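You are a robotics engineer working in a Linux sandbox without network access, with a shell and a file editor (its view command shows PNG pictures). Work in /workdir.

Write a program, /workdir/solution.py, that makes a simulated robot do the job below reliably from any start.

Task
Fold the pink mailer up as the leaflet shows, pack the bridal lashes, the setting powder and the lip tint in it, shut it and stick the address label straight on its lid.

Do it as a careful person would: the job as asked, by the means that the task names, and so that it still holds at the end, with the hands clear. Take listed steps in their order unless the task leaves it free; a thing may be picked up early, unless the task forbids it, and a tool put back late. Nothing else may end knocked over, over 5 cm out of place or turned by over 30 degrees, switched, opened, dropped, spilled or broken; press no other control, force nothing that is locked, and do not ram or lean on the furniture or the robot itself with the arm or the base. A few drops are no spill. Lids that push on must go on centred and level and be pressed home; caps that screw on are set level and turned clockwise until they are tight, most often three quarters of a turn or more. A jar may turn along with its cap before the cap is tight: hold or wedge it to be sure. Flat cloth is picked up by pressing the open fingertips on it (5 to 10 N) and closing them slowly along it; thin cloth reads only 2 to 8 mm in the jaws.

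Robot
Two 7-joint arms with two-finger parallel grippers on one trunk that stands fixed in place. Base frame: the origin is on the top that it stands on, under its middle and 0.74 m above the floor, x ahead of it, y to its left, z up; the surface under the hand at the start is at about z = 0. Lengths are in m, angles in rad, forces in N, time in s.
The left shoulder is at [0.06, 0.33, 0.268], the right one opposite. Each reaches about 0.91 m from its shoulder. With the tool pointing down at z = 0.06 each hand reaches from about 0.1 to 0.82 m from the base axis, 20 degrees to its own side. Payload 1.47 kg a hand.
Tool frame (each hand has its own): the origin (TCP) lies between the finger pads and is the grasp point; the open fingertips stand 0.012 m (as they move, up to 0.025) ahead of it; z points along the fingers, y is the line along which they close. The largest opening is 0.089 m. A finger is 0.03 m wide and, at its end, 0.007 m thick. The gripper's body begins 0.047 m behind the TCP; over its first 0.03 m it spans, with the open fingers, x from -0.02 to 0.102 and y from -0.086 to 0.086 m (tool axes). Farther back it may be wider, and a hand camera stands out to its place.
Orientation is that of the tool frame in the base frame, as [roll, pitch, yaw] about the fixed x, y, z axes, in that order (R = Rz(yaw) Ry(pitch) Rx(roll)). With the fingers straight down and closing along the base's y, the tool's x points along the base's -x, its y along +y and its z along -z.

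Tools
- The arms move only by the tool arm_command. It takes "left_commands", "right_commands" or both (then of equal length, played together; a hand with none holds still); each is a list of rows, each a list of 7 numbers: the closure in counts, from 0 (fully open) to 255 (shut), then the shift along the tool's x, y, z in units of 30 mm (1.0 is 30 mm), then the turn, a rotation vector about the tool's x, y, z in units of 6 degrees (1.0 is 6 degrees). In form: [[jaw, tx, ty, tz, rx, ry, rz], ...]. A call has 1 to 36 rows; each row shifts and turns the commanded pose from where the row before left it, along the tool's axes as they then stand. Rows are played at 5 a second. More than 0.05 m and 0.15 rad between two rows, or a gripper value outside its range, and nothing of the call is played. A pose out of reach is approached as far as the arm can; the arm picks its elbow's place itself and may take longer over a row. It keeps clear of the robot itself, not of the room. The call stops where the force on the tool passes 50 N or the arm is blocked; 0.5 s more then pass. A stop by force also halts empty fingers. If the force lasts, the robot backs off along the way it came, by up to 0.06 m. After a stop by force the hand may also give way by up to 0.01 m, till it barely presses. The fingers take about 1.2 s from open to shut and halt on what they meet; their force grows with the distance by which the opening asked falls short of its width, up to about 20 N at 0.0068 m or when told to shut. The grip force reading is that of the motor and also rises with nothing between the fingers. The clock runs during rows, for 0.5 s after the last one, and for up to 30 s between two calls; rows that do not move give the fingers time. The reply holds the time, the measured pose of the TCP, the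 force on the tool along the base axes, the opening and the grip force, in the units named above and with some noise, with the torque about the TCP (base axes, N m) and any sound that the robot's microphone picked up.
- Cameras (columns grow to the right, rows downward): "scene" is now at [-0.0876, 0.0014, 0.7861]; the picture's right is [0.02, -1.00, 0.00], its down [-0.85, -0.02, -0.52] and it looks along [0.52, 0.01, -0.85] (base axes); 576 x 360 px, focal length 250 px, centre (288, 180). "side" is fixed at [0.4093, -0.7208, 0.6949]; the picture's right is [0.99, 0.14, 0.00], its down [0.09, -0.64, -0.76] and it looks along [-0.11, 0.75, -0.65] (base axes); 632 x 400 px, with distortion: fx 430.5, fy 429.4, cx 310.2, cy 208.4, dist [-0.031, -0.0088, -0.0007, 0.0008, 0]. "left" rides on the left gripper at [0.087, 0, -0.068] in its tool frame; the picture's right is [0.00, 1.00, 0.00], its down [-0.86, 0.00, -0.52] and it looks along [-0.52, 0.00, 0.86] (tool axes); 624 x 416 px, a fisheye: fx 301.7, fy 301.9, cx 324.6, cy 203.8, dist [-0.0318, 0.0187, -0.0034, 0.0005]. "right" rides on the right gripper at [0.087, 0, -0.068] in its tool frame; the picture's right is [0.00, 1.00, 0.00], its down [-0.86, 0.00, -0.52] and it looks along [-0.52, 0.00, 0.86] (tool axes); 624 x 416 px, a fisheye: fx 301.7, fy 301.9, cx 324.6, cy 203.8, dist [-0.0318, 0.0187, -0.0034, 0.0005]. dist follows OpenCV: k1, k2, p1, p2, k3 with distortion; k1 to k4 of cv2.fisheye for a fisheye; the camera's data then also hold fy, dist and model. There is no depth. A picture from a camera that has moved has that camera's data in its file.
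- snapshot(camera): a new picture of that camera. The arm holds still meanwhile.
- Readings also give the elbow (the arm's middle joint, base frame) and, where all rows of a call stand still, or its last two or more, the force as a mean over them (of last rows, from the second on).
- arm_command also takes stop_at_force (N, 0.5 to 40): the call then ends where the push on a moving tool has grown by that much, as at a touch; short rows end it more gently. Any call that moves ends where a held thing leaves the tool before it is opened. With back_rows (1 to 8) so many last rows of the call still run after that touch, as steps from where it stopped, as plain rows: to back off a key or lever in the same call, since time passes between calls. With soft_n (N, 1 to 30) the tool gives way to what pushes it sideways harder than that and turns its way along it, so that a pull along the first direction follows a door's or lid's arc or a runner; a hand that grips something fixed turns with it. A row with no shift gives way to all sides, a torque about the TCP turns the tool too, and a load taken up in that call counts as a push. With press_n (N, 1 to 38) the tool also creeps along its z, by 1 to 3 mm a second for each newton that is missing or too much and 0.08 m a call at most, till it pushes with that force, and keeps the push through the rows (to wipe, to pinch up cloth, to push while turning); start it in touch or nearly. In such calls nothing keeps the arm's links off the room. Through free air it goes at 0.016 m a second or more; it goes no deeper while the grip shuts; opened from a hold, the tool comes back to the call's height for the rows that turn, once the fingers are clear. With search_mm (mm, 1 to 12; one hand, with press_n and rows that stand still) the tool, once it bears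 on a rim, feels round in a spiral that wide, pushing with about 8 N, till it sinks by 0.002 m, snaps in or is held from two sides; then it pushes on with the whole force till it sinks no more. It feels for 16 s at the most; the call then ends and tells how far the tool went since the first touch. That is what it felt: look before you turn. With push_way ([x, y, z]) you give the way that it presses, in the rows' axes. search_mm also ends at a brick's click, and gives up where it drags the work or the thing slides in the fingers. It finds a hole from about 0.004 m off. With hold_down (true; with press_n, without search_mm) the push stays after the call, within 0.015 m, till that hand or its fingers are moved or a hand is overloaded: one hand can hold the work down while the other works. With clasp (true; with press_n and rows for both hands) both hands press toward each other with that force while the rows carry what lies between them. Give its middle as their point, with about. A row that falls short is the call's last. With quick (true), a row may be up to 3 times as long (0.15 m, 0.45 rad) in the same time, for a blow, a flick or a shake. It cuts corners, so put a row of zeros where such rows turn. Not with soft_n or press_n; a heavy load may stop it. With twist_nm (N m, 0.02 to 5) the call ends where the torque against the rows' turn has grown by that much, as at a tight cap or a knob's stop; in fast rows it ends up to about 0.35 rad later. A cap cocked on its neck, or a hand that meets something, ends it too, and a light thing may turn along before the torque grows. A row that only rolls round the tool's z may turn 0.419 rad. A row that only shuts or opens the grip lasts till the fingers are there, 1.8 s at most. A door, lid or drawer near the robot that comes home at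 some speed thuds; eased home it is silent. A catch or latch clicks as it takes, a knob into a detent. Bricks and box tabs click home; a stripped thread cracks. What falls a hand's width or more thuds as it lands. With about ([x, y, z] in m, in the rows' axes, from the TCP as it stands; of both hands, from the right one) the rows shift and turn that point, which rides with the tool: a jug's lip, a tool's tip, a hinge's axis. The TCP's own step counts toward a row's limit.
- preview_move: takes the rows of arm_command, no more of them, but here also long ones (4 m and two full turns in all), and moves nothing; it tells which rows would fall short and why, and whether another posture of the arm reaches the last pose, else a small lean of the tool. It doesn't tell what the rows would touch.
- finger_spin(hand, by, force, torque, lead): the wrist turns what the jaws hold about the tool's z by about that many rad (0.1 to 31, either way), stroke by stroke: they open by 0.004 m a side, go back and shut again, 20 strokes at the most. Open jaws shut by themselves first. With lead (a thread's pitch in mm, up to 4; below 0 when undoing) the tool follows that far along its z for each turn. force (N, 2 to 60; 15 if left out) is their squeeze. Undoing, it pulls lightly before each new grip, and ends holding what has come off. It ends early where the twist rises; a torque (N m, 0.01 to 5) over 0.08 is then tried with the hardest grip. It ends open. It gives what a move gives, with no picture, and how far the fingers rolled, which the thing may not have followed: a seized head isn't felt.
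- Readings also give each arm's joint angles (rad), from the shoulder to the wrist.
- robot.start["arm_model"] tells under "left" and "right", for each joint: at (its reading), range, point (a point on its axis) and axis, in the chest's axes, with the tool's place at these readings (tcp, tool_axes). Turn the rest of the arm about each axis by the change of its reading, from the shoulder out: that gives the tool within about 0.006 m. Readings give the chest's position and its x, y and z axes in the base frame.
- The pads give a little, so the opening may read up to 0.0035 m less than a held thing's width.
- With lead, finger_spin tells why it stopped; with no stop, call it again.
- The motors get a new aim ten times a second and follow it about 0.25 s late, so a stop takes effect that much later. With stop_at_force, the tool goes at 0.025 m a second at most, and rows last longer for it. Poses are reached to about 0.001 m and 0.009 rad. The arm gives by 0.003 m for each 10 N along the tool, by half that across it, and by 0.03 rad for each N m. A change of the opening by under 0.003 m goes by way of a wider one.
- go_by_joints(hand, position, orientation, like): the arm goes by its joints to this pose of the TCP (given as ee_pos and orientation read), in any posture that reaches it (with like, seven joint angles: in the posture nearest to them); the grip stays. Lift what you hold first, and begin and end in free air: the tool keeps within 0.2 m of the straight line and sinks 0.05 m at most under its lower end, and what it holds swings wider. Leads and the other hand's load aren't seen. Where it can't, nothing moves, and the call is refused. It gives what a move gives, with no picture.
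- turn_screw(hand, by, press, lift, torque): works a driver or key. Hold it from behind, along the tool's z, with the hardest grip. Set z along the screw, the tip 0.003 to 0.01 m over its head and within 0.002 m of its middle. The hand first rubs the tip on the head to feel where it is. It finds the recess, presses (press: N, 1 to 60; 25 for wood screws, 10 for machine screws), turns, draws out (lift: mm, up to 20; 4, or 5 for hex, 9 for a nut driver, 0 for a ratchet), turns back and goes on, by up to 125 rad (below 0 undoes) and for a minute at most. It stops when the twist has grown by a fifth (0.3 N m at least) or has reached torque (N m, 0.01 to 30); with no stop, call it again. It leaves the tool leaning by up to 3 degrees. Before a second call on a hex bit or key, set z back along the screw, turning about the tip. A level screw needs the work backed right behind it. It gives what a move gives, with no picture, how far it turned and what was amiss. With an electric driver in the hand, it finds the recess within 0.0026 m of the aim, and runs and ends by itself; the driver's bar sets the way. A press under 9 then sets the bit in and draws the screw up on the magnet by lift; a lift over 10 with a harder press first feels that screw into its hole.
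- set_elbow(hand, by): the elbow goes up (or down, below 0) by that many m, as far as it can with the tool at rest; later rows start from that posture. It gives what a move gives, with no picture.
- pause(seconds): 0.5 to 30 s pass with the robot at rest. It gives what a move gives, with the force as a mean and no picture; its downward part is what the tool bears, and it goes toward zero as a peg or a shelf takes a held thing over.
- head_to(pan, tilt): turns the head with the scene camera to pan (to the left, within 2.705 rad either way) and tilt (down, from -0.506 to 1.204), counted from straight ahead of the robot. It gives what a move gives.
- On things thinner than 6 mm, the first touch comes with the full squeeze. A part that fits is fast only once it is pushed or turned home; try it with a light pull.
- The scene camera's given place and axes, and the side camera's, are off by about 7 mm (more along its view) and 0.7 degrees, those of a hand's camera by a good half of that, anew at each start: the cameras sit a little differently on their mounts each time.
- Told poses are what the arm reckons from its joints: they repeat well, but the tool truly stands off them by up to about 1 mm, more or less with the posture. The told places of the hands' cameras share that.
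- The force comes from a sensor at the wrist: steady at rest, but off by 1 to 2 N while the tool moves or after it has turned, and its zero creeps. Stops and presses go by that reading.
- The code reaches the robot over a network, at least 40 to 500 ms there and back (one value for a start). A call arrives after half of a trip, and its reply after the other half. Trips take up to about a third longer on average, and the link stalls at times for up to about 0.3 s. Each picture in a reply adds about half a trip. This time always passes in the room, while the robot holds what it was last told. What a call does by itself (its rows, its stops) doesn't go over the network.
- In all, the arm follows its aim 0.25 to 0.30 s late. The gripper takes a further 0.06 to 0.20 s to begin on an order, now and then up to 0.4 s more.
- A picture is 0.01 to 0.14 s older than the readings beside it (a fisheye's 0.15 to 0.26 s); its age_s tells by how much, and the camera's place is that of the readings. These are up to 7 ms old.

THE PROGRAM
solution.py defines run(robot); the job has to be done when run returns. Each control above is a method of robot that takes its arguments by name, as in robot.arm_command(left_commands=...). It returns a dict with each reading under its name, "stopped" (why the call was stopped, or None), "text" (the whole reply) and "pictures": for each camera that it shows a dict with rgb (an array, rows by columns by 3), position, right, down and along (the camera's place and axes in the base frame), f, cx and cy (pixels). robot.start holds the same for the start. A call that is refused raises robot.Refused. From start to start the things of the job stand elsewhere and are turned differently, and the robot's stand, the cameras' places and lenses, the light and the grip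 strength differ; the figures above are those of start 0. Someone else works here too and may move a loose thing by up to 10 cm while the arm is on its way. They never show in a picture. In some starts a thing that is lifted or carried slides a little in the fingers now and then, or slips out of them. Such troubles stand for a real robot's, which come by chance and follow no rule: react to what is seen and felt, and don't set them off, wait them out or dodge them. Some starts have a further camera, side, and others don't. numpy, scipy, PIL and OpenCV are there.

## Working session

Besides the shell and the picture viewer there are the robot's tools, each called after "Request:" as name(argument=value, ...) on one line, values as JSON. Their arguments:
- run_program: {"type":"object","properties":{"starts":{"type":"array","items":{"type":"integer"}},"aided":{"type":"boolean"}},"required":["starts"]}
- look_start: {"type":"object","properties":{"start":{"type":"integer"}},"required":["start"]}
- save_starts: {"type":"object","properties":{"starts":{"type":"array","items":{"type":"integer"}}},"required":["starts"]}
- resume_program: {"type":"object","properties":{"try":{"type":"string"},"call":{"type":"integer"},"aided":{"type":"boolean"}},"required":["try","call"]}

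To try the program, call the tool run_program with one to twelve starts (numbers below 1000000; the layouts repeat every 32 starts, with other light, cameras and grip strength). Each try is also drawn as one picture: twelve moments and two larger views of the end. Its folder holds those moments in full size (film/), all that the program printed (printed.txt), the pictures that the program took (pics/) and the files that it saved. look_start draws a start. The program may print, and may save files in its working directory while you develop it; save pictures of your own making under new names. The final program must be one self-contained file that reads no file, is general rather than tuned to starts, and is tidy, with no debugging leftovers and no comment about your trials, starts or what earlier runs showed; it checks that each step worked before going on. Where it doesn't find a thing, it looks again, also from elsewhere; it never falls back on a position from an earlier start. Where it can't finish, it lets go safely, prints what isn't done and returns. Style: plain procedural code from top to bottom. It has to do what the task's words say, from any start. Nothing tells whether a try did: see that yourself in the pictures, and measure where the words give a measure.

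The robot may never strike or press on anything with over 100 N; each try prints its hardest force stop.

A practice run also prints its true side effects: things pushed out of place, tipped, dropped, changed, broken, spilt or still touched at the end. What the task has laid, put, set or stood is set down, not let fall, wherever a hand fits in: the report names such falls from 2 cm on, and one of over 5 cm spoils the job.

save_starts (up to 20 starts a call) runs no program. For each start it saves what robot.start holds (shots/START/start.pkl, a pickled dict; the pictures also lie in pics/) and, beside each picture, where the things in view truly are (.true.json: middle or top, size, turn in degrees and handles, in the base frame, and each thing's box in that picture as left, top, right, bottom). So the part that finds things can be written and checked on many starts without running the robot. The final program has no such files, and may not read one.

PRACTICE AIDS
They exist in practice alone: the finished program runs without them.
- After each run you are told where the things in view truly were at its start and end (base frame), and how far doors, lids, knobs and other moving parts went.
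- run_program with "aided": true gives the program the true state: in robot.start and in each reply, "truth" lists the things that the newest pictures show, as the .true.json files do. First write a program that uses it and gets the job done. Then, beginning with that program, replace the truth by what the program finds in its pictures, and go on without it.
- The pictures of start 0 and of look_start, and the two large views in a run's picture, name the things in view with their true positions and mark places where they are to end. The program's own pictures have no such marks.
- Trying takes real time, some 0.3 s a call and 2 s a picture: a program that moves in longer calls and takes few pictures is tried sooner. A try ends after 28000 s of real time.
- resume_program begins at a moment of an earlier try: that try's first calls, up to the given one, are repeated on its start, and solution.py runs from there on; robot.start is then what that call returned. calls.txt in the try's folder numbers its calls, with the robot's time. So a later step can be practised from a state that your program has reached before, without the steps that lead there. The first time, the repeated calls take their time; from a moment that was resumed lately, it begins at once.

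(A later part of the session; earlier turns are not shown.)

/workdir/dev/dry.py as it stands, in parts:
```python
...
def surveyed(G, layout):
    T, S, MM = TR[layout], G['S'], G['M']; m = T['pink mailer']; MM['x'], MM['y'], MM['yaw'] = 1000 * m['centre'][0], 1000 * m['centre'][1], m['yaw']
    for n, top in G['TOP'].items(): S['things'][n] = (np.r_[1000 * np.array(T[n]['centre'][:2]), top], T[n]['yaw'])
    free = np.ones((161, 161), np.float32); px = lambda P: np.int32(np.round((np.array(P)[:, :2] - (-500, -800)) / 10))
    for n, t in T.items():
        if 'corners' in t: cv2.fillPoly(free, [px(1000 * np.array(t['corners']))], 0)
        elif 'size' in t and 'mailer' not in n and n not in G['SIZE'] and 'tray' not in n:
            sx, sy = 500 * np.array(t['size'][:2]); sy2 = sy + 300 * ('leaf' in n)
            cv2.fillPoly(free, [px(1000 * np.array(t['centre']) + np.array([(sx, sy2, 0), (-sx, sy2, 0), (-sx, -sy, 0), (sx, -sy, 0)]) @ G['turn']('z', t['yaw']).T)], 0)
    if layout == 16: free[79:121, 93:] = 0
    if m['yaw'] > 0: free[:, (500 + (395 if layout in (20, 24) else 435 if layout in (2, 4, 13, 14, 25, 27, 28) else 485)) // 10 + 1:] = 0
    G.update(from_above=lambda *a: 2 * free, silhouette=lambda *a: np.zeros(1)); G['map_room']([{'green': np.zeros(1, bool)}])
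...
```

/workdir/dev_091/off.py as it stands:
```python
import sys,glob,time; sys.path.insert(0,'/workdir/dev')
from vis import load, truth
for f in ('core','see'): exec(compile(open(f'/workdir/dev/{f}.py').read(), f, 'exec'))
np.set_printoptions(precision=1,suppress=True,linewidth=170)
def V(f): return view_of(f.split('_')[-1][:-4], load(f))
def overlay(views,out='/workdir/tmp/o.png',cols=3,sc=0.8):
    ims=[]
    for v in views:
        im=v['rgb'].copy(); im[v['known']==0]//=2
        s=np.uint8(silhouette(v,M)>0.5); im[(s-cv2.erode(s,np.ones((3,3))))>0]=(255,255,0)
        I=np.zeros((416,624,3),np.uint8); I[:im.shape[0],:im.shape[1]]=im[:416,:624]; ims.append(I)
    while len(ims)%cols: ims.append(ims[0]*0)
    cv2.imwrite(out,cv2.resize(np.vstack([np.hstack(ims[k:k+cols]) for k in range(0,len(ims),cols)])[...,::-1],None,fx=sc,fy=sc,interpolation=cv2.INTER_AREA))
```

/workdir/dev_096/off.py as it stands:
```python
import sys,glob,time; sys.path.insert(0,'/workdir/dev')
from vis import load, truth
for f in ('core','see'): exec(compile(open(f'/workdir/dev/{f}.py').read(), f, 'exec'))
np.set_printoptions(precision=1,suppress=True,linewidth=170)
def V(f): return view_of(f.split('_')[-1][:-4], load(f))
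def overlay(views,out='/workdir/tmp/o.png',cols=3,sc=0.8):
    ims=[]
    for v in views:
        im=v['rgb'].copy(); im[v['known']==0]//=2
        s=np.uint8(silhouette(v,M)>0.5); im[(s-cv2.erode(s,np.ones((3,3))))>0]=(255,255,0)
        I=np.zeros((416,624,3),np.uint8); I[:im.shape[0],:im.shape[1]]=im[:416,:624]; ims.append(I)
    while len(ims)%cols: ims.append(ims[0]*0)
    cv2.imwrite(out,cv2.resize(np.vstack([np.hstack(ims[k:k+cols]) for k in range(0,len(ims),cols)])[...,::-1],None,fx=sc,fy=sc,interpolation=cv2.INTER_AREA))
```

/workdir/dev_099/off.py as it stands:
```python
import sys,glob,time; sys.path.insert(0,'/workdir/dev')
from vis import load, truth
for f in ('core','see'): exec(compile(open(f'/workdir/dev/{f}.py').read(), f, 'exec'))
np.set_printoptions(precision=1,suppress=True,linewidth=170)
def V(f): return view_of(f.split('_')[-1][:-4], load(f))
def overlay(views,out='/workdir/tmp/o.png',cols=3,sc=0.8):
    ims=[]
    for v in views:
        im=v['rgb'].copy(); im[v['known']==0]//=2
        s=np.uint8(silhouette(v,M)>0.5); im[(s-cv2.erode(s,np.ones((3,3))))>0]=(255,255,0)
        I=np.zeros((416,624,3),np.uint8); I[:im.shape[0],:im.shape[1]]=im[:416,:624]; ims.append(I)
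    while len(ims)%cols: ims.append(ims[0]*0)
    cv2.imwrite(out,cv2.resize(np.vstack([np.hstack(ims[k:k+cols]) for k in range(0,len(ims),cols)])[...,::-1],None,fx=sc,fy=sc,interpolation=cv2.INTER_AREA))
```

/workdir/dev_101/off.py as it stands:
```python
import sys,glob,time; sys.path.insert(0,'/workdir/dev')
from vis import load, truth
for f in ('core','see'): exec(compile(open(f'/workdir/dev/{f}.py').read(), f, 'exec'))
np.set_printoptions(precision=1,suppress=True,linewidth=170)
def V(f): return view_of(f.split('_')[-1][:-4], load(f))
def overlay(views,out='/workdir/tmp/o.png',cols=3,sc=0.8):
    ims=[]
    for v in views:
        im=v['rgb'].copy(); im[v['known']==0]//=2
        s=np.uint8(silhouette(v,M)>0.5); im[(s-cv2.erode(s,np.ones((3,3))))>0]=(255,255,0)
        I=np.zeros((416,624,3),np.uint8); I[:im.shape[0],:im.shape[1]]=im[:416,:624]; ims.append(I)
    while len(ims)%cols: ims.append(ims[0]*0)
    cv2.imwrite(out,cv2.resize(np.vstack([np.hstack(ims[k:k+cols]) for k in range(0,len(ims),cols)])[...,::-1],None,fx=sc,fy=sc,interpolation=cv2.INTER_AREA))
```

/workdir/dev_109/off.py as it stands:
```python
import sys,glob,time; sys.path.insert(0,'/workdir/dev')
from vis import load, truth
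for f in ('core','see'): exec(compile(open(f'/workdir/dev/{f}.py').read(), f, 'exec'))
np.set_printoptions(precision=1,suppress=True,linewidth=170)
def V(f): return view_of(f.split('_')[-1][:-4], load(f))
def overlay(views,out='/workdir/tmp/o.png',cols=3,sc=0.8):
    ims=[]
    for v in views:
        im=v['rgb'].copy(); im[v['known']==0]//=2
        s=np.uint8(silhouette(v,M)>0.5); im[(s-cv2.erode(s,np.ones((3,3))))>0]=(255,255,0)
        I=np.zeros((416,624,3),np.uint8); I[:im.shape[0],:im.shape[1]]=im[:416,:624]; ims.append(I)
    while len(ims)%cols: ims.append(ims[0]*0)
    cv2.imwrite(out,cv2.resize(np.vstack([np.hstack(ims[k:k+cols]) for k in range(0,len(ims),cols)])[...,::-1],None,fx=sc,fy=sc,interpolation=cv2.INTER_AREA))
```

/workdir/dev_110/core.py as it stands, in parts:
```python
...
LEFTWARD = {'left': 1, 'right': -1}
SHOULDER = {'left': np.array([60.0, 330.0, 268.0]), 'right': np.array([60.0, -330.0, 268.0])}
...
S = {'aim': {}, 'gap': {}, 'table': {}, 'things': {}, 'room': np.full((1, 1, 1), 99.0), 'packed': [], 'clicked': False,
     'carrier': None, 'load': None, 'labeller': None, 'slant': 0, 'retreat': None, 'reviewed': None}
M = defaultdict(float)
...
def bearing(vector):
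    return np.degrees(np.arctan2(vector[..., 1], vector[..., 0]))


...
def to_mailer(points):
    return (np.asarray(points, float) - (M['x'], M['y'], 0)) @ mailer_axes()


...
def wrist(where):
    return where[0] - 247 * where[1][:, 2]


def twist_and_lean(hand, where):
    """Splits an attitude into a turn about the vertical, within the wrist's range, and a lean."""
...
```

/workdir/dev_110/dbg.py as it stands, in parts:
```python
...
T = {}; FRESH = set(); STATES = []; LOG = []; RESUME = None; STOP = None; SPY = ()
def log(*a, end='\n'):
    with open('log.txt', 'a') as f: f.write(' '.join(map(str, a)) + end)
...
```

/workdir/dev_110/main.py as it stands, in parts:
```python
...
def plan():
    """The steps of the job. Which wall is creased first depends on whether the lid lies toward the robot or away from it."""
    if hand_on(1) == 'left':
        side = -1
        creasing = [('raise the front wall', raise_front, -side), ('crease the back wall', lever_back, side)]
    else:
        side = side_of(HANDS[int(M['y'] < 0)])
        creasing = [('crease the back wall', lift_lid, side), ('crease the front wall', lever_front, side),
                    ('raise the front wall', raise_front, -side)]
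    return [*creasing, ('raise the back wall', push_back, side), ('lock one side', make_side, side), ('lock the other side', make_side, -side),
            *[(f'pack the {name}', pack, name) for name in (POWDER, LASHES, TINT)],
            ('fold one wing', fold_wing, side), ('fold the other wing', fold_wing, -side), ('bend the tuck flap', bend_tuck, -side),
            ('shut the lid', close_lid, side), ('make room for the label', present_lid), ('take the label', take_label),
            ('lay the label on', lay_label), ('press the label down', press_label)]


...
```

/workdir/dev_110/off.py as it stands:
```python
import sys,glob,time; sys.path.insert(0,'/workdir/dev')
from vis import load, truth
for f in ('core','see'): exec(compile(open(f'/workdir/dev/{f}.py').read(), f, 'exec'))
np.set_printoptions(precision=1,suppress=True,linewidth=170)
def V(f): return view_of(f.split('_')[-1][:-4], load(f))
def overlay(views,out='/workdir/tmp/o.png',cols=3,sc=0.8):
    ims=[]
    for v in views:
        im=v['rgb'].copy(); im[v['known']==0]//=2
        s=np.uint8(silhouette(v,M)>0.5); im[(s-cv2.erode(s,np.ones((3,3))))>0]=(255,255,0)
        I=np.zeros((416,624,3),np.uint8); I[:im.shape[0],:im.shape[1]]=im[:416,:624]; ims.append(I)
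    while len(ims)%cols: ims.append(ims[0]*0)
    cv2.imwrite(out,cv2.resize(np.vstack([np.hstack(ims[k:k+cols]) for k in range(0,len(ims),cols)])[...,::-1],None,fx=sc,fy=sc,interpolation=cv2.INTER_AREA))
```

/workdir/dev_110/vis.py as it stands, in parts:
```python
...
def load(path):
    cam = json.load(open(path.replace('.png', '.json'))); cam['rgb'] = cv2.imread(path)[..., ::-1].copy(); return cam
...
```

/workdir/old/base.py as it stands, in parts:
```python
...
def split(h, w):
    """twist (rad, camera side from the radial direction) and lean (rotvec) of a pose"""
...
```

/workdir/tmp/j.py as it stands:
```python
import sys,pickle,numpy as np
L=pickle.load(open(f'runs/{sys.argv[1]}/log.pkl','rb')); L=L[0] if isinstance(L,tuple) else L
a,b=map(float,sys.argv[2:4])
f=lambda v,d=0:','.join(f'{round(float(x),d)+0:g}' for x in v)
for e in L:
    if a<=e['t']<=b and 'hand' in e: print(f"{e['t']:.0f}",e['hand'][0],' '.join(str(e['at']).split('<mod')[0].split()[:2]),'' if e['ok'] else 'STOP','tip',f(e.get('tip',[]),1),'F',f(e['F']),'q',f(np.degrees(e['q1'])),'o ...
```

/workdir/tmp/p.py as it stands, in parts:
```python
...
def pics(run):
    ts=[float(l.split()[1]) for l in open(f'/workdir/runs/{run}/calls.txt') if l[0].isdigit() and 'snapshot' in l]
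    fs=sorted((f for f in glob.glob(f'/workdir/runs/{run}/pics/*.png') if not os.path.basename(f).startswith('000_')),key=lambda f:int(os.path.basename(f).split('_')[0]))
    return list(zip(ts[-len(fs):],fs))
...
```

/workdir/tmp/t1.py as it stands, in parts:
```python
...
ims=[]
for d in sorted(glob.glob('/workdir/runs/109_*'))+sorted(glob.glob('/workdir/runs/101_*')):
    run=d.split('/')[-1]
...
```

```bash
cd /workdir && cat > tmp/t2.py <<'E'
import sys,pickle,numpy as np
exec(open('dev/core.py').read())
f=lambda v,d=0:','.join(f'{round(float(x),d)+0:g}' for x in v)
for run,t in (('110_start107',510),('110_start107',548),('110_start125',491),('110_start105',563)):
    L=pickle.load(open(f'runs/{run}/log.pkl','rb'))[0]
    for e in L:
        if abs(e['t']-t)<1 and 'travel' in str(e.get('at')):
            print(run,f(np.degrees(e['q0'])),'->',f(np.degrees(e['q1'])))
            print('  ',' | '.join(f(w[0])+' w'+f([np.hypot(*(wrist(w)-SHOULDER[e['hand']])[:2]),bearing(wrist(w)-SHOULDER[e['hand']]),wrist(w)[2]-268])+' t%.0f'%twist_and_lean(e['hand'],w)[0] for w in e['path'][::3]+e['path'][-2:]))
E
python3 tmp/t2.py; sed -n 1,84p dev/dry.py | cut -c1-220; cat dev/arm.py | cut -c1-200
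```

```text
110_start107 57,-30,-23,138,-12,71,131 -> 125,-39,-107,151,30,4,75
   350,163,260 w334,-30,239 t90 | 372,144,186 w333,-23,158 t92 | 406,116,130 w343,-13,68 t94 | 417,106,130 w348,-11,51 t95 | 417,106,37 w348,-11,-42 t95
110_start107 25,-36,-5,144,-3,72,112 -> 32,21,-23,132,64,56,35
   340,233,260 w296,-19,239 t90 | 372,210,196 w332,-13,170 t86 | 418,170,130 w390,-7,79 t80 | 447,140,37 w427,-5,-42 t76 | 447,140,130 w427,-5,51 t76 | 447,140,37 w427,-5,-42 t76
110_start125 60,-34,-18,141,-11,72,138 -> 137,-36,-112,146,38,10,67
   307,139,260 w312,-38,239 t90 | 337,119,196 w323,-30,170 t89 | 381,88,130 w350,-21,79 t88 | 411,68,37 w374,-16,-42 t87 | 411,68,130 w374,-16,51 t87 | 411,68,37 w374,-16,-42 t87
110_start105 63,-26,-25,134,-11,70,134 -> 69,30,-48,130,83,60,40
   354,133,259 w354,-34,238 t90 | 379,110,196 w370,-28,170 t87 | 416,73,130 w403,-20,79 t83 | 440,48,37 w428,-17,-42 t80 | 440,48,130 w428,-17,51 t80 | 440,48,37 w428,-17,-42 t80
import sys, numpy as np
sys.path.insert(0, '/workdir/dev')
from arm import *
BOXES = [((-16, -13, -18), (16, 13, 25)), ((-16, -49, -47), (16, 49, -30)), ((-32, -50, -100), (32, 50, -47)), ((-56, -22, -118), (0, 22, -80)),
         ((70, -20, -96), (108, 20, -64)), ((-38, -38, -285), (38, 38, -100))]
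PTS = np.vstack([np.stack(np.meshgrid(*[np.linspace(a, b, max(2, int((b - a) / 25) + 1)) for a, b in zip(*bx)]), -1).reshape(-1, 3) for bx in BOXES])
def gap(pose, P):
    L = (P - pose[0]) @ pose[1]
    return min(np.linalg.norm(np.maximum(np.maximum(np.array(a) - L, L - np.array(b)), 0), axis=1).min() for a, b in BOXES)
POST = np.array([(75, y, z) for y in (-25, 0, 25) for z in (100, 122)] + [(52 * np.cos(a), 52 * np.sin(a), z) for a in np.linspace(-2, 2, 9) for z in (20, 60)]
                + [(45 - 0.15 * (z - 120), y, z) for y in (-18, 18) for z in range(120, 700, 30)])
def ik(hand, pose):
    p, R = pose; w = p - 247 * R[:, 2] - fk(hand, np.zeros(7))[2][1]
    q = np.array([np.arctan2(w[1], w[0]) * (-1 if hand == 'left' else 1), 0, 0, 2.3, 0, 0.85, 0]); start = fk(hand, q)[:2]
    ax = np.cross(start[1][:, 2], R[:, 2]); ang = np.arctan2(np.linalg.norm(ax), start[1][:, 2] @ R[:, 2])
    R1 = Rot.from_rotvec(ax / (np.linalg.norm(ax) + 1e-9) * ang).as_matrix() @ start[1]
    for a, b in ((start, (p, R1)), ((p, R1), pose), (pose, pose)):
        v = Rot.from_matrix(b[1] @ a[1].T).as_rotvec()
        for k in np.linspace(0, 1, 41)[1:]:
            pp, RR, J = jac(hand, q); J[:, 2] = 0
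            e = np.r_[(a[0] + (b[0] - a[0]) * k - pp) / 1000, Rot.from_matrix(Rot.from_rotvec(v * k).as_matrix() @ a[1] @ RR.T).as_rotvec()]
            q = q + J.T @ np.linalg.solve(J @ J.T + 1e-5 * np.eye(6), e)
    q[6] = (q[6] + np.pi) % (2 * np.pi) - np.pi
    return q
class Fake:
    width = 0.007
    class Refused(Exception): pass
    def __init__(s, start=0, verbose=False, obstacles=None):
        d = pickle.load(open(f'/workdir/shots/{start}/start.pkl', 'rb'))
        s.q = {h: np.array(d[h + '_joint angles']) for h in ('left', 'right')}
        s.aim = {h: fk(h, s.q[h])[:2] for h in s.q}; s.aim = {h: (p, Rot.from_matrix(R).as_matrix()) for h, (p, R) in s.aim.items()}
        s.jaw = {h: 0 for h in s.q}; s.t = 0; s.bad = []; s.verbose = verbose; s.obstacles = obstacles or {}
        s.start = dict(d, **s.reply())
    def reply(s, stopped=None):
        r = dict(time_s=s.t, stopped=stopped, text='click')
        for h, (p, R) in s.aim.items():
            r.update({h + '_ee_pos': p / 1000, h + '_orientation': Rot.from_matrix(R).as_euler('xyz'), h + '_force': np.zeros(3), h + '_joint angles': s.q[h], h + '_elbow': fk(h, s.q[h])[2][3] / 1000,
                      h + '_opening': max(s.width, 0.0888 * (1 - s.jaw[h] / 255)), h + '_grasp_force': 0})
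        return r
    def pause(s, seconds): s.t += seconds; return s.reply()
    def head_to(s, **k): return s.reply()
    def snapshot(s, camera): return dict(pictures={camera: None})
    def set_elbow(s, hand, by): s.q[hand] = ik(hand, s.aim[hand]); return s.reply()
    def go_by_joints(s, hand, position, orientation, like=None):
        s.aim[hand] = (1000 * np.array(position), Rot.from_euler('xyz', orientation).as_matrix()); return s.set_elbow(hand, 0)
    def arm_command(s, left_commands=None, right_commands=None, stop_at_force=None, **o):
        cmd = {h: c for h, c in (('left', left_commands), ('right', right_commands)) if c}; Q = {h: [] for h in cmd}; stopped = None; near = {}
        for k in range(len(list(cmd.values())[0])):
            s.t += 0.2
            for h, c in cmd.items():
                p, R = s.aim[h]; r = np.array(c[k]); s.jaw[h] = r[0]
                new = (p + R @ r[1:4] * 30, R @ Rot.from_rotvec(np.radians(6 * r[4:])).as_matrix())
                s.q[h] = follow(h, s.q[h], [s.aim[h], new], 3)[-1]; s.aim[h] = new; Q[h].append(s.q[h])
                if stop_at_force and (new[0] + new[1][:, 2] * 24)[2] < 0: stopped = 'force'
                other = s.aim['left' if h == 'right' else 'right']
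                for n, P in dict(hand=PTS @ other[1].T + other[0], post=POST, **s.obstacles).items(): near[n] = min(near.get(n, 999), gap(new, P))
            if stopped: break
        s.t += 0.7
        f = sys._getframe(1)
        while f.f_code.co_name in ('play', 'move', 'travel', 'nudge', 'hold', 'let_up', 'slide'): f = f.f_back
        for h in cmd:
            q = np.degrees(Q[h]); w = []
            for n, v, bad in (('j3', abs(q[:, 2]).max(), 150), ('j4', q[:, 3].max(), 178), ('j5', abs(q[:, 4]).max(), 170), ('j7', abs(q[:, 6]).max(), 195),
                              ('jump', abs(np.diff(q, axis=0)).max() if len(q) > 1 else 0, 55)):
                if v > bad: w.append(f'{n}={v:.0f}')
            w += [f'{n}:{v:.0f}' for n, v in near.items() if v < (0 if n == 'hand' and f.f_code.co_name == 'push_back' else 3)]
            if q[:, 3].max() > 200 or abs(q[:, 4]).max() > 200: s.q[h] = ik(h, s.aim[h])
            if s.verbose is None: s.bad += [f'{h[0]}.{f.f_code.co_name[:6]}{f.f_lineno}:' + ','.join(w)] * bool(w)
            elif w or s.verbose: print(h[0], f'{f.f_code.co_name}:{f.f_lineno}', q[-1].round().astype(int), *w)
        return s.reply(stopped)

import cv2, glob, zlib, time, os
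from vis import load, truth
IMS = []
def program():
    G = {}
    for f in ('core', 'see', 'room', 'fold', 'shut', 'main'):
        s = open(f'/workdir/dev/{f}.py').read()
        s = s.replace("    if margin[spans] > min(", "    if told(locals()) or margin[spans] > min(")
        s = s.replace("        margin = np.minimum(margin, np.min", "        S.setdefault('parts', []).append([spare_reach(hand, wrists), turning, 13 - 45 * dodge, room] if np.ndim(room) == 0 else 0); margin = np.minimum
        exec(compile(s, f, 'exec'), G)
    return G
TR = pickle.load(open('/workdir/tmp/TR.pkl', 'rb'))
def surveyed(G, layout):
import pickle, numpy as np
from scipy.spatial.transform import Rotation as Rot
M = pickle.load(open('/workdir/shots/0/start.pkl', 'rb'))['arm_model']
def rot(a, t):
    K = np.array([[0, -a[2], a[1]], [a[2], 0, -a[0]], [-a[1], a[0], 0]]); return np.eye(3) + np.sin(t) * K + (1 - np.cos(t)) * K @ K
def fk(hand, q):
    m = M[hand]; R = np.eye(3); t = np.array([0, 0, 268.]); pts = []; axs = []
    for k in range(7):
        a = np.array(m['axis'][k]); a /= np.linalg.norm(a); p = 1000 * np.array(m['point'][k])
        pts.append(R @ p + t); axs.append(R @ a)
        r = rot(a, q[k] - m['at'][k]); t = t + R @ (p - r @ p); R = R @ r
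    return R @ (1000 * np.array(m['tcp'])) + t, R @ np.array(m['tool_axes']).T, np.array(pts), np.array(axs)
def jac(hand, q):
    p, R, pts, axs = fk(hand, q)
    return p, R, np.vstack([np.cross(axs, p - pts).T / 1000, axs.T])
def follow(hand, q, path, sub=6):
    q = np.array(q, float); out = []
    for a, b in zip(path, path[1:]):
        w = Rot.from_matrix(b[1] @ a[1].T).as_rotvec()
        for k in range(1, sub + 1):
            gp, gR = a[0] + (b[0] - a[0]) * k / sub, Rot.from_rotvec(w * k / sub).as_matrix() @ a[1]
            p, R, J = jac(hand, q)
            e = np.r_[(gp - p) / 1000, Rot.from_matrix(gR @ R.T).as_rotvec()]
            q = q + J.T @ np.linalg.solve(J @ J.T + 1e-5 * np.eye(6), e)
        out.append(q)
    return out
```

```bash
cd /workdir && sed -n '/# crease the back/,/# crease the front/p' runs/110_start114/log.txt | grep -E "room|loc" | cut -c1-100; cat > tmp/t3.py <<'E'
import sys,pickle,glob,numpy as np
exec(open('dev/core.py').read())
for d in sorted(glob.glob('runs/110_*')+glob.glob('runs/109_*')):
    L=pickle.load(open(d+'/log.pkl','rb'))[0]; last=None; T={}; out=[]; n=0
    for e in L:
        if e['kind']=='loc': last=e; T.update({k:(v,e['t']) for k,v in e['truth'].items()})
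        elif e['kind']=='play' and e['at'].startswith('fold_wing'):
            n+=1
            if n%2:
                m=last['after']; M.update(m)
                g=lambda k:T[k][0]['now']
                y=lambda b,l:68.9*np.cos(np.radians(b))+52*np.cos(np.radians(b+l))
                dy=to_mailer(1000*np.array(T['pink mailer'][0]['centre']))[1]
                out.append(f"b{g('back wall'):.0f}({e['t']-T['back wall'][1]:.0f}s) l{g('lid'):.0f}({e['t']-T['lid'][1]:.0f}s)/{m['lid']:.0f} err{y(g('back wall'),g('lid'))+dy-y(m['back'],m['lid']):.0f} o{e['opening']:.1f} q"+','.join('%.0f'%a for a in np.degrees(e['q1'])[[0,2,4,5]]))
    print(d[5:].replace('start',''),' | '.join(out))
E
python3 tmp/t3.py
```

```text
  loc t35 (69,164,-88)  d=0.2,-0.5,-0.1 b0.7 1s
  loc t108 (66,158,-85) tf=64/66 d=-0.4,0.1,0.3 b0.3 0s
  room lift_lid:888 66,158,-85 -54 -> 146,108,-120 1,36
  loc t124 (147,110,-121) tf=76/76 d=1.5,0.4,0.8 b0.9 0s
  loc t148 (145,110,-120) tf=64/66 d=-0.1,-0.6,-0.0 b0.3 1s
  room lift_lid:888 145,110,-120 -1 -> 145,110,-120 -1,0
  loc t183 (145,111,-120) tf=64/66 d=-0.7,-0.4,-0.2 b0.3 0s
  room lift_lid:888 145,111,-120 -2 -> 165,101,-125 2,18
  loc t197 (167,106,-126) tf=75/76 d=2,0.3,0.6 b0.8 0s
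109_33 b85(122s) l-26(183s)/-33 err-3 o7.6 q27,-19,84,39 | b87(12s) l-26(224s)/-29 err-3 o8.8 q98,-50,120,27
109_39 b85(8s) l-26(216s)/-36 err-5 o8.4 q-28,15,51,71 | b86(8s) l-32(24s)/-34 err-4 o9.2 q82,-57,79,69
109_44 b85(8s) l-25(204s)/-33 err-1 o7.5 q92,-83,11,-3 | b91(12s) l-31(25s)/-24 err-2 o7.5 q119,-89,10,-10
109_47 b85(8s) l-25(187s)/-32 err-1 o7.5 q94,-84,12,-3 | b90(12s) l-31(25s)/-26 err-2 o8.1 q94,-58,100,26
109_48 b84(8s) l-26(202s)/-40 err-7 o8.1 q-13,8,50,74 | b86(8s) l-26(237s)/-31 err-4 o7.3 q25,3,69,55
109_51 b84(8s) l-26(203s)/-37 err-4 o8.1 q5,-5,60,66 | b88(8s) l-26(240s)/-28 err-6 o7.5 q21,4,60,62
109_61 b85(8s) l-27(222s)/-45 err-12 o0.0 q10,-15,60,70 | b91(7s) l-11(7s)/-9 err-10 o8.1 q31,-20,60,40 | b85(7s) l-11(24s)/-13 err0 o7.5 q50,-16,73,43
109_62 b84(8s) l-32(21s)/-33 err3 o7.5 q50,-39,86,30 | b90(8s) l-32(62s)/-26 err-1 o8.4 q134,-94,39,1
109_63 b85(8s) l-26(205s)/-34 err-2 o7.5 q91,-86,1,-7 | b88(13s) l-32(28s)/-28 err-1 o9.2 q53,-20,93,37
109_73 b85(8s) l-25(190s)/-33 err-3 o7.2 q1,-3,58,65 | b86(8s) l-25(225s)/-29 err-3 o7.6 q59,-34,67,67
109_75 
109_87 
110_102 
110_103 b83(8s) l-24(209s)/-33 err-2 o8.3 q6,-7,54,69 | b85(8s) l-24(246s)/-28 err-2 o7.5 q76,-51,74,66
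110_104 b84(8s) l-23(212s)/-34 err-6 o7.7 q5,-6,54,69 | b85(8s) l-23(247s)/-30 err-3 o7.9 q71,-46,72,68
110_105 b85(8s) l-25(209s)/-32 err-3 o7.7 q1,-13,50,74 | b86(8s) l-25(249s)/-28 err-4 o7.7 q55,-23,77,55
110_107 b84(7s) l-24(176s)/-32 err-3 o7.6 q-8,6,58,67 | b84(12s) l-24(213s)/-32 err-2 o9.7 q47,-25,67,64
110_112 b85(13s) l-23(223s)/-33 err-5 o9.7 q8,-7,53,70 | b91(12s) l-23(263s)/-20 err-5 o7.9 q88,-60,74,58
110_114 b85(14s) l-24(228s)/-36 err-6 o7.6 q4,-4,62,63 | b87(8s) l-30(22s)/-26 err0 o7.6 q43,-17,65,59
110_115 b85(10s) l-26(247s)/-40 err-9 o0.0 q-1,1,59,67 | b91(9s) l-10(9s)/-4 err-6 o7.2 q13,0,70,46 | b85(26s) l-8(26s)/-9 err0 o7.2 q49,-18,70,47
110_116 b85(7s) l-25(189s)/-32 err-0 o8.2 q37,-17,80,41 | b90(9s) l-32(22s)/-26 err-1 o8.2 q20,6,83,45
110_119 
110_125 b84(7s) l-25(191s)/-50 err-13 o0.0 q20,-22,59,75 | b91(6s) l-18(6s)/-9 err-3 o7.6 q43,-32,54,36 | b85(6s) l-12(22s)/-12 err2 o7.2 q118,-83,44,23
110_98 b85(9s) l-32(23s)/-32 err2 o7.6 q61,-39,85,31 | b89(10s) l-32(66s)/-26 err-1 o7.2 q48,-15,94,32
```

```bash
cd /workdir && sed -n '/# lock the other/,/# fold the other/p' runs/110_start125/log.txt | grep -E "^#|loc t" | cut -c1-110 | tail -22; cat > tmp/v.py <<'E'
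# v.py RUN:t ... overlay of the fit at a loc
import sys,pickle,zlib
exec(open('/workdir/dev/off.py').read())
sys.path.insert(0,'/workdir/tmp'); from p import pics
def setup(run,t):
    LOG,ST=pickle.load(open(f'/workdir/runs/{run}/log.pkl','rb'))
    e=min((e for e in LOG if e['kind']=='loc'),key=lambda e:abs(e['t']-t))
    s,m=pickle.loads(zlib.decompress([b for a,tt,b in ST if tt<e['t']][-1])); S.update(s)
    P=[f for tt,f in pics(run) if tt<=e['t']+.06][-3:]
    return e,[V(f) for f in P]
if __name__=='__main__':
    rows=[]
    for a in sys.argv[1:]:
        run,t=a.split(':'); e,views=setup(run,float(t)); M.clear(); M.update(e['after'])
        overlay(views,sc=0.66); rows.append(cv2.imread('/workdir/tmp/o.png'))
    cv2.imwrite('/workdir/tmp/o.png',np.vstack(rows))
E
python3 tmp/v.py 110_start125:740 110_start115:870 110_start125:640
```

```text
  loc t472 (357,-281,-82) tf=6/1 lbe=-35/-24 d=0.3,-0.8,0.3 b0.6 0s
  loc t488 (309,-111,-93) fw=90/90 bw=86/86 l=-24/-24 d=1,-0.6,-0.2 b0.9 0s
  loc t512 (307,-116,-93) tf=6/1 lbe=67/-24 d=0.2,-0.9,-0.4 b2.0 0s
  loc t525 (347,-25,-98) fw=90/90 bw=85/86 l=-25/-24 lbe=67/-24 d=1.6,1.1,-0.4 b1.3 0s
  loc t556 (338,-85,-83) fw=89/90 bw=84/86 l=-25/-24 lfe=95/90 lbe=94/90 d=1,-0.6,-0.1 b0.7 0s
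  loc t603 (339,-83,-83) fw=89/90 bw=84/86 d=1.8,-1.3,1.0 tilt=1 b1.3 1s
# pack the setting powder t603.4
  loc t609 (340,-86,-83) tf=5/1 d=-1.5,-1.5,1.3 b2.8 1s
# pack the bridal lashes t634.5
  loc t644 (340,-86,-83) tf=5/1 d=-1.5,-1.5,1.3 b4.8 4s
  loc t650 (340,-86,-83) tf=5/1 d=-1.5,-1.5,1.3 b5.3 4s
  loc t655 (340,-86,-83) tf=5/1 d=-1.2,-1.7,1.1 b4.0 1s
# pack the lip tint t682.4
  loc t689 (340,-86,-83) tf=5/1 d=-1.1,-0.7,1.1 b5.3 3s
  loc t693 (341,-87,-83)  d=-1.8,-1.6,0.9 b4.5 0s
# fold one wing t718.7
  loc t726 (340,-86,-83) tf=5/1 d=-1.6,-1.2,0.6 b4.3 1s
  loc t740 (273,-56,-107) fw=90/90 bw=84/86 d=-0.6,-1.3,0.4 b3.5 0s
  loc t763 (272,-55,-108) l=-18/-9 tf=5/1 rlw=12/0 d=0,-0.1,1.0 b1.9 2s
  loc t774 (272,-65,-99) fw=90/90 bw=91/86 l=-18/-9 d=-0.1,-0.1,0.9 b1.8 0s
  loc t790 (273,-65,-98) fw=90/90 bw=85/86 l=-12/-12 d=-0.3,-1,0.1 b0.8 0s
# fold the other wing t790.1
```

View /workdir/tmp/o.png

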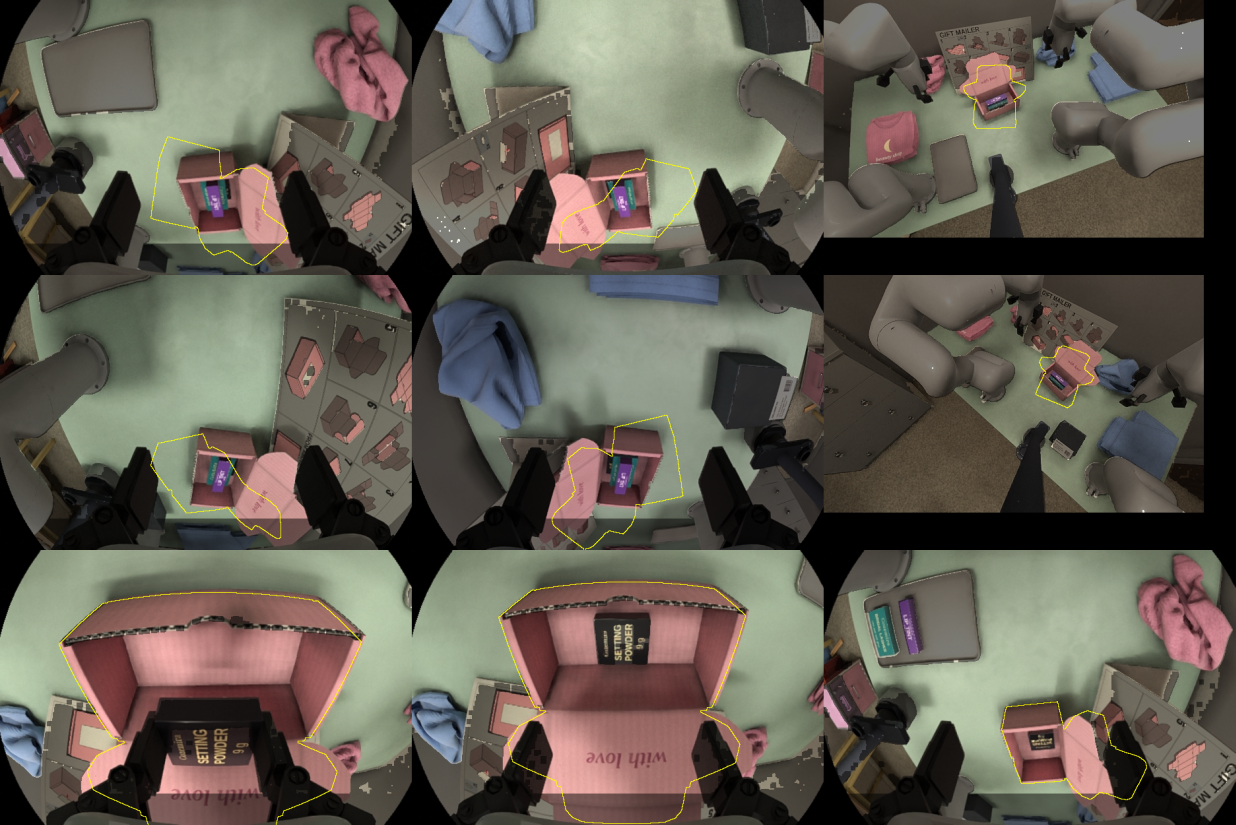

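```bash
cd /workdir && sed -i "s/if tt<=e\['t'\]+.06\]\[-3:\]/if tt>=e['t']-.05][:3]/" tmp/v.py && python3 tmp/v.py 110_start125:609 110_start125:740 110_start115:868 && python3 - <<'E'
import pickle
L=pickle.load(open('/workdir/runs/110_start125/log.pkl','rb'))[0]
print([(round(e['t']),e['creases'],round(e['after'].get('lid',0))) for e in L if e['kind']=='loc' and 330<e['t']<770])
E
```

```text
[(348, ('front', 'back', 'lid'), -31), (368, (), -31), (402, (), -31), (430, (), -31), (466, ('lid',), -24), (472, ('front',), -24), (488, (), -24), (512, ('front',), -24), (525, (), -24), (556, (), -24), (603, ('lid',), -41), (609, ('lid',), -51), (644, ('lid',), -51), (650, ('lid',), -51), (655, ('lid',), -50), (689, ('lid',), -50), (693, ('lid',), -52), (726, ('front',), -50), (740, (), -50), (763, ('front',), -9)]
```

View /workdir/tmp/o.png

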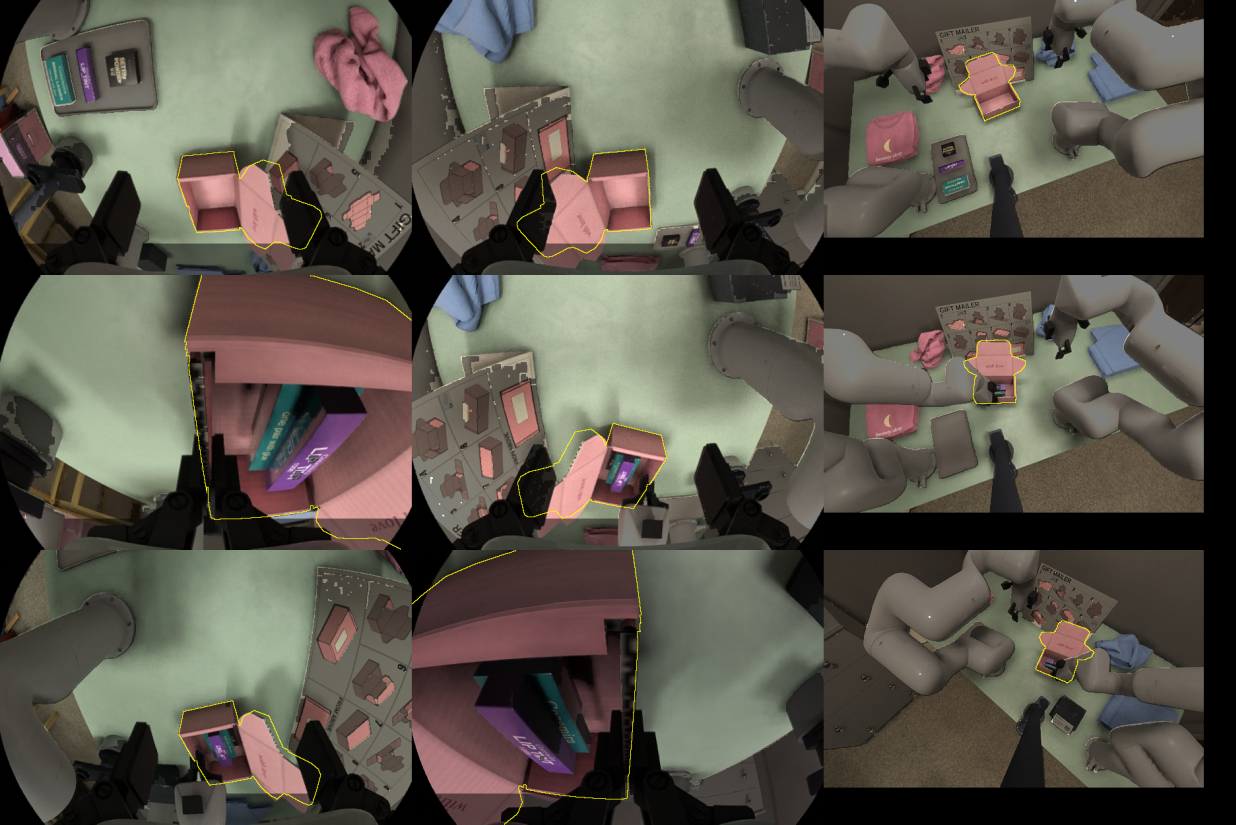

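```bash
cd /workdir && sed -n '/# pack the set/,$p' runs/110_start119/log.txt | cut -c1-190; python3 tmp/j.py 110_start119 775 866 | cut -c1-130; python3 tmp/p.py 4 0.5 110_start119:790-866:left 110_start119:805-812:scene 110_start119:851-853:scene
```

```text
# pack the setting powder t721.8
  loc t730 (335,-83,-83) tf=6/1 d=-1,-1.6,0.3 b0.9 0s
  find settin ('182,186,90', '1.3,-3.9,0,0')
  find settin ('180,183,90', '-0.5,-7.3,0,0')
  find settin None
# pack the bridal lashes t761.5
  loc t773 (335,-82,-83) tf=6/1 d=-0.6,-1.6,0.2 b1.1 0s
  elbow t782 left 87,-59,-28,163,-25,74,24 -> 67,-53,-11,164,-10,69,9
  find bridal ('31,187,90', '6.1,-3.2,0,0')
  find bridal ('23,184,90', '-1.6,-6.5,0,0')
   ! t797 heard: thud | stopped in row 22 (left hand): the held thing left the tool travel:286 pack:1217
  find bridal None
  FAIL it is not seen in the mailer pack:1226 <module>:74
  at fail t803 L(1,4,150)F(0,-2,0)o88.8 R(246,-31,236)F(0,-1,1)o88.8 fw=89/90 bw=84/86 l=-26/-39 tf=6/1 d=-0.6,-1.6,0.2
  loc t814 (335,-83,-83) tf=6/1 d=-0.8,-1.6,0.4 b1.3 0s
  elbow t823 left 91,-60,-31,162,-27,76,26 -> 58,-52,-3,163,-2,68,2
  find bridal None
  find bridal ('245,-47,96', '0.4,5,0.1,0')
  find bridal ('241,-59,97', '-0.8,-5.9,-0.5,0')
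  find bridal ('223,-64,96', '-7.9,-7.7,-1.5,0')
  find bridal None
  FAIL the fingers missed it pick_up:1194 pack:1216
  at fail t852 L(-28,-101,16)F(-2,7,37)o76.0 R(246,-31,236)F(-1,-1,1)o88.8 fw=88/90 bw=85/86 lwt=94/90 liw=85/90 d=43.2,-29.9,1.4
  loc t864 (335,-83,-83) l=-27/-39 tf=5/1 lwt=94/90 d=39.7,-25.5,0.4 b5.6 6s
# clear the hands t863.7
780 l travel:286 sight:1145  tip -244.1,-118.2,164.3 F -2,0,0 q 87,-59,-28,163,-25,74,24 o88.8
786 l travel:286 pick_up:1185  tip -305.3,-269.3,46 F -1,0,0 q 95,-36,4,175,5,59,4 o88.8
792 l pick_up:1193 pack:1216  tip -302.1,-274.2,10.8 F -2,0,1 q 95,-24,5,176,7,47,4 o49.3
797 l travel:286 pack:1217  tip -1,3.5,143.9 F -2,0,-2 q 73,24,-16,95,-1,79,-26 o0.0
802 l set_down:1176 pack:1220  tip 1,4.4,150.2 F -1,0,0 q 73,23,-16,95,-2,79,-25 o88.8
806 l withdraw:1446  tip 10.8,4.3,202.4 F -2,0,0 q 72,23,-15,87,-2,87,-25 o88.8
812 l travel:286 park:584  tip -248,28.9,236.7 F -2,0,0 q 53,-34,-19,140,-10,72,131 o88.8
821 l travel:286 sight:1145  tip -243.8,-117.8,164.2 F -2,0,0 q 91,-60,-31,162,-27,76,26 o88.8
827 l travel:286 sight:1145  tip -243.4,-118.2,165.3 F -2,0,0 q 47,-52,7,163,6,69,35 o88.8
832 l travel:286 pick_up:1185  tip -42.5,-80.2,49.4 F 1,5,16 q 58,6,6,139,-3,35,-18 o87.2
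836 l travel:286 pick_up:1185  tip -31,-91.6,44.5 F -2,-1,19 q 58,8,7,136,-3,35,-17 o85.1
839 l travel:286 pick_up:1185  tip -31.1,-110.3,39.4 F -3,-1,20 q 59,8,8,138,-2,34,-14 o84.0
852 l pick_up:1193 pack:1216  tip -28,-100.8,15.5 F 6,3,37 q 65,12,3,138,-5,29,-11 o76.0
856 l withdraw:1446  tip -34.4,-103.4,54.7 F -3,0,2 q 63,6,4,137,-2,37,-14 o78.1
862 l travel:286 park:584  tip -253.3,31.9,223 F -2,0,0 q 23,-29,6,140,3,70,117 o88.3
10 (624, 1248, 3)
```

View /workdir/tmp/o.png

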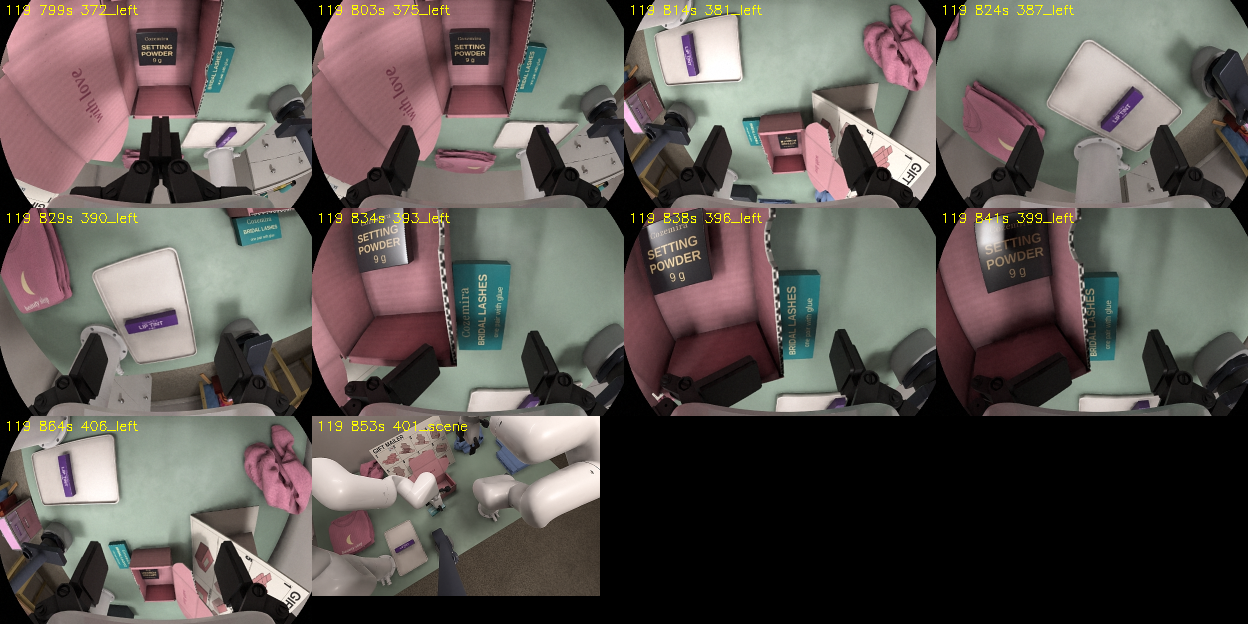

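```bash
cd /workdir && cat > tmp/t2.py <<'E'
import sys,pickle,glob,numpy as np
exec(open('dev/core.py').read())
f=lambda v,d=0:','.join(f'{round(float(x),d)+0:g}' for x in v)
for d in sorted(glob.glob('runs/110_*')+glob.glob('runs/109_*')+glob.glob('runs/101_*')+glob.glob('runs/099_*')):
    L=pickle.load(open(d+'/log.pkl','rb'))[0]; out=[]
    for e in L:
        if e['kind']=='play' and 'hold' not in e['at'] and 'let_up' not in e['at']:
            W=np.array([wrist(w) for w in e['path'][1:]]); m=np.maximum(W[:,0],LEFTWARD[e['hand']]*W[:,1])
            if m.min()<100: out.append(e['at'].split()[1][:8]+e['hand'][0]+' '+f(W[m.argmin()])+('' if e['ok'] else ' STOP'))
    if out: print(d[5:],*out[:4],sep=' | ')
E
python3 tmp/t2.py
```

```text
099_start11 | lift_lidl 96,-88,278 | park:580l 96,-84,377 | raise_frr 79,-71,291 | raise_frr 79,-71,291
099_start16 | raise_frl 98,96,291 | raise_frl 98,96,291
099_start25 | push_bacr 86,-96,380
099_start27 | push_bacr 88,-97,379
099_start29 | raise_frr 92,-75,291 | raise_frr 92,-75,291 | pack:117l 81,20,365
099_start5 | push_bacr 88,-88,382
099_start8 | raise_frl 96,98,291 | raise_frl 96,98,291
101_start11 | lift_lidl 97,-87,278 | park:581l 98,-82,377 | raise_frr 77,-85,291 | raise_frr 77,-85,291
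101_start14 | push_bacr 87,-90,381
101_start30 | push_bacr 88,-97,377
101_start38 | raise_frl 88,79,291 | raise_frl 88,79,291
101_start41 | pick_up:l 34,91,300 | pack:117l 32,92,302 | pack:117l 69,50,420
101_start55 | raise_frr 83,-76,291 | raise_frr 83,-76,291
109_start33 | push_bacr 85,-92,379
109_start48 | raise_frl 96,98,291 | raise_frl 96,98,291
109_start51 | raise_frl 94,87,291 | raise_frl 94,87,291 | <module>r 92,-34,470 | park:582r 92,-34,470
109_start61 | pick_up:l 36,90,300 | pack:120l 35,90,301 | pack:120l 69,45,420
109_start62 | push_bacr 98,-99,377
109_start73 | raise_frr 97,-96,291 | raise_frr 97,-96,291 | pick_up:l 53,99,328 | pack:120l 31,100,294
109_start75 | raise_frr 77,-70,291 | raise_frr 77,-70,291 | <module>r 31,-50,295 | release:r 17,-46,338 STOP
109_start87 | lift_lidl 91,-94,377 | park:582l 92,-89,377 | raise_frr 75,-82,291 | raise_frr 75,-82,291
110_start102 | raise_frl 92,84,291 | raise_frl 92,84,291
110_start104 | raise_frl 96,93,291 | raise_frl 96,93,291 | take_labr -260,-88,219 | take_labr -260,-88,219
110_start105 | pick_up:l 54,99,328 | pack:121l 31,99,294 | pack:121l 72,18,420
110_start107 | raise_frr 79,-80,291 | raise_frr 79,-80,291 | pick_up:l 50,100,328 | pack:121l 65,61,420
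110_start114 | lift_lidr 69,93,377 STOP | <module>r 69,93,311 | lift_lidr 68,91,278 STOP | <module>r 68,91,311
110_start115 | raise_frl 98,83,291 | raise_frl 98,83,291 | take_labr -278,-91,160 | <module>r -243,-90,76
110_start116 | <module>r 90,12,323 | park:584r 90,11,488
110_start119 | raise_frr 74,-82,291 | raise_frr 74,-82,291 | pack:121l 68,54,420
110_start125 | raise_frr 87,-81,291 | raise_frr 87,-81,291 | pick_up:l 54,99,328 | pack:121l 32,100,294
110_start98 | push_bacr 88,-94,380
```

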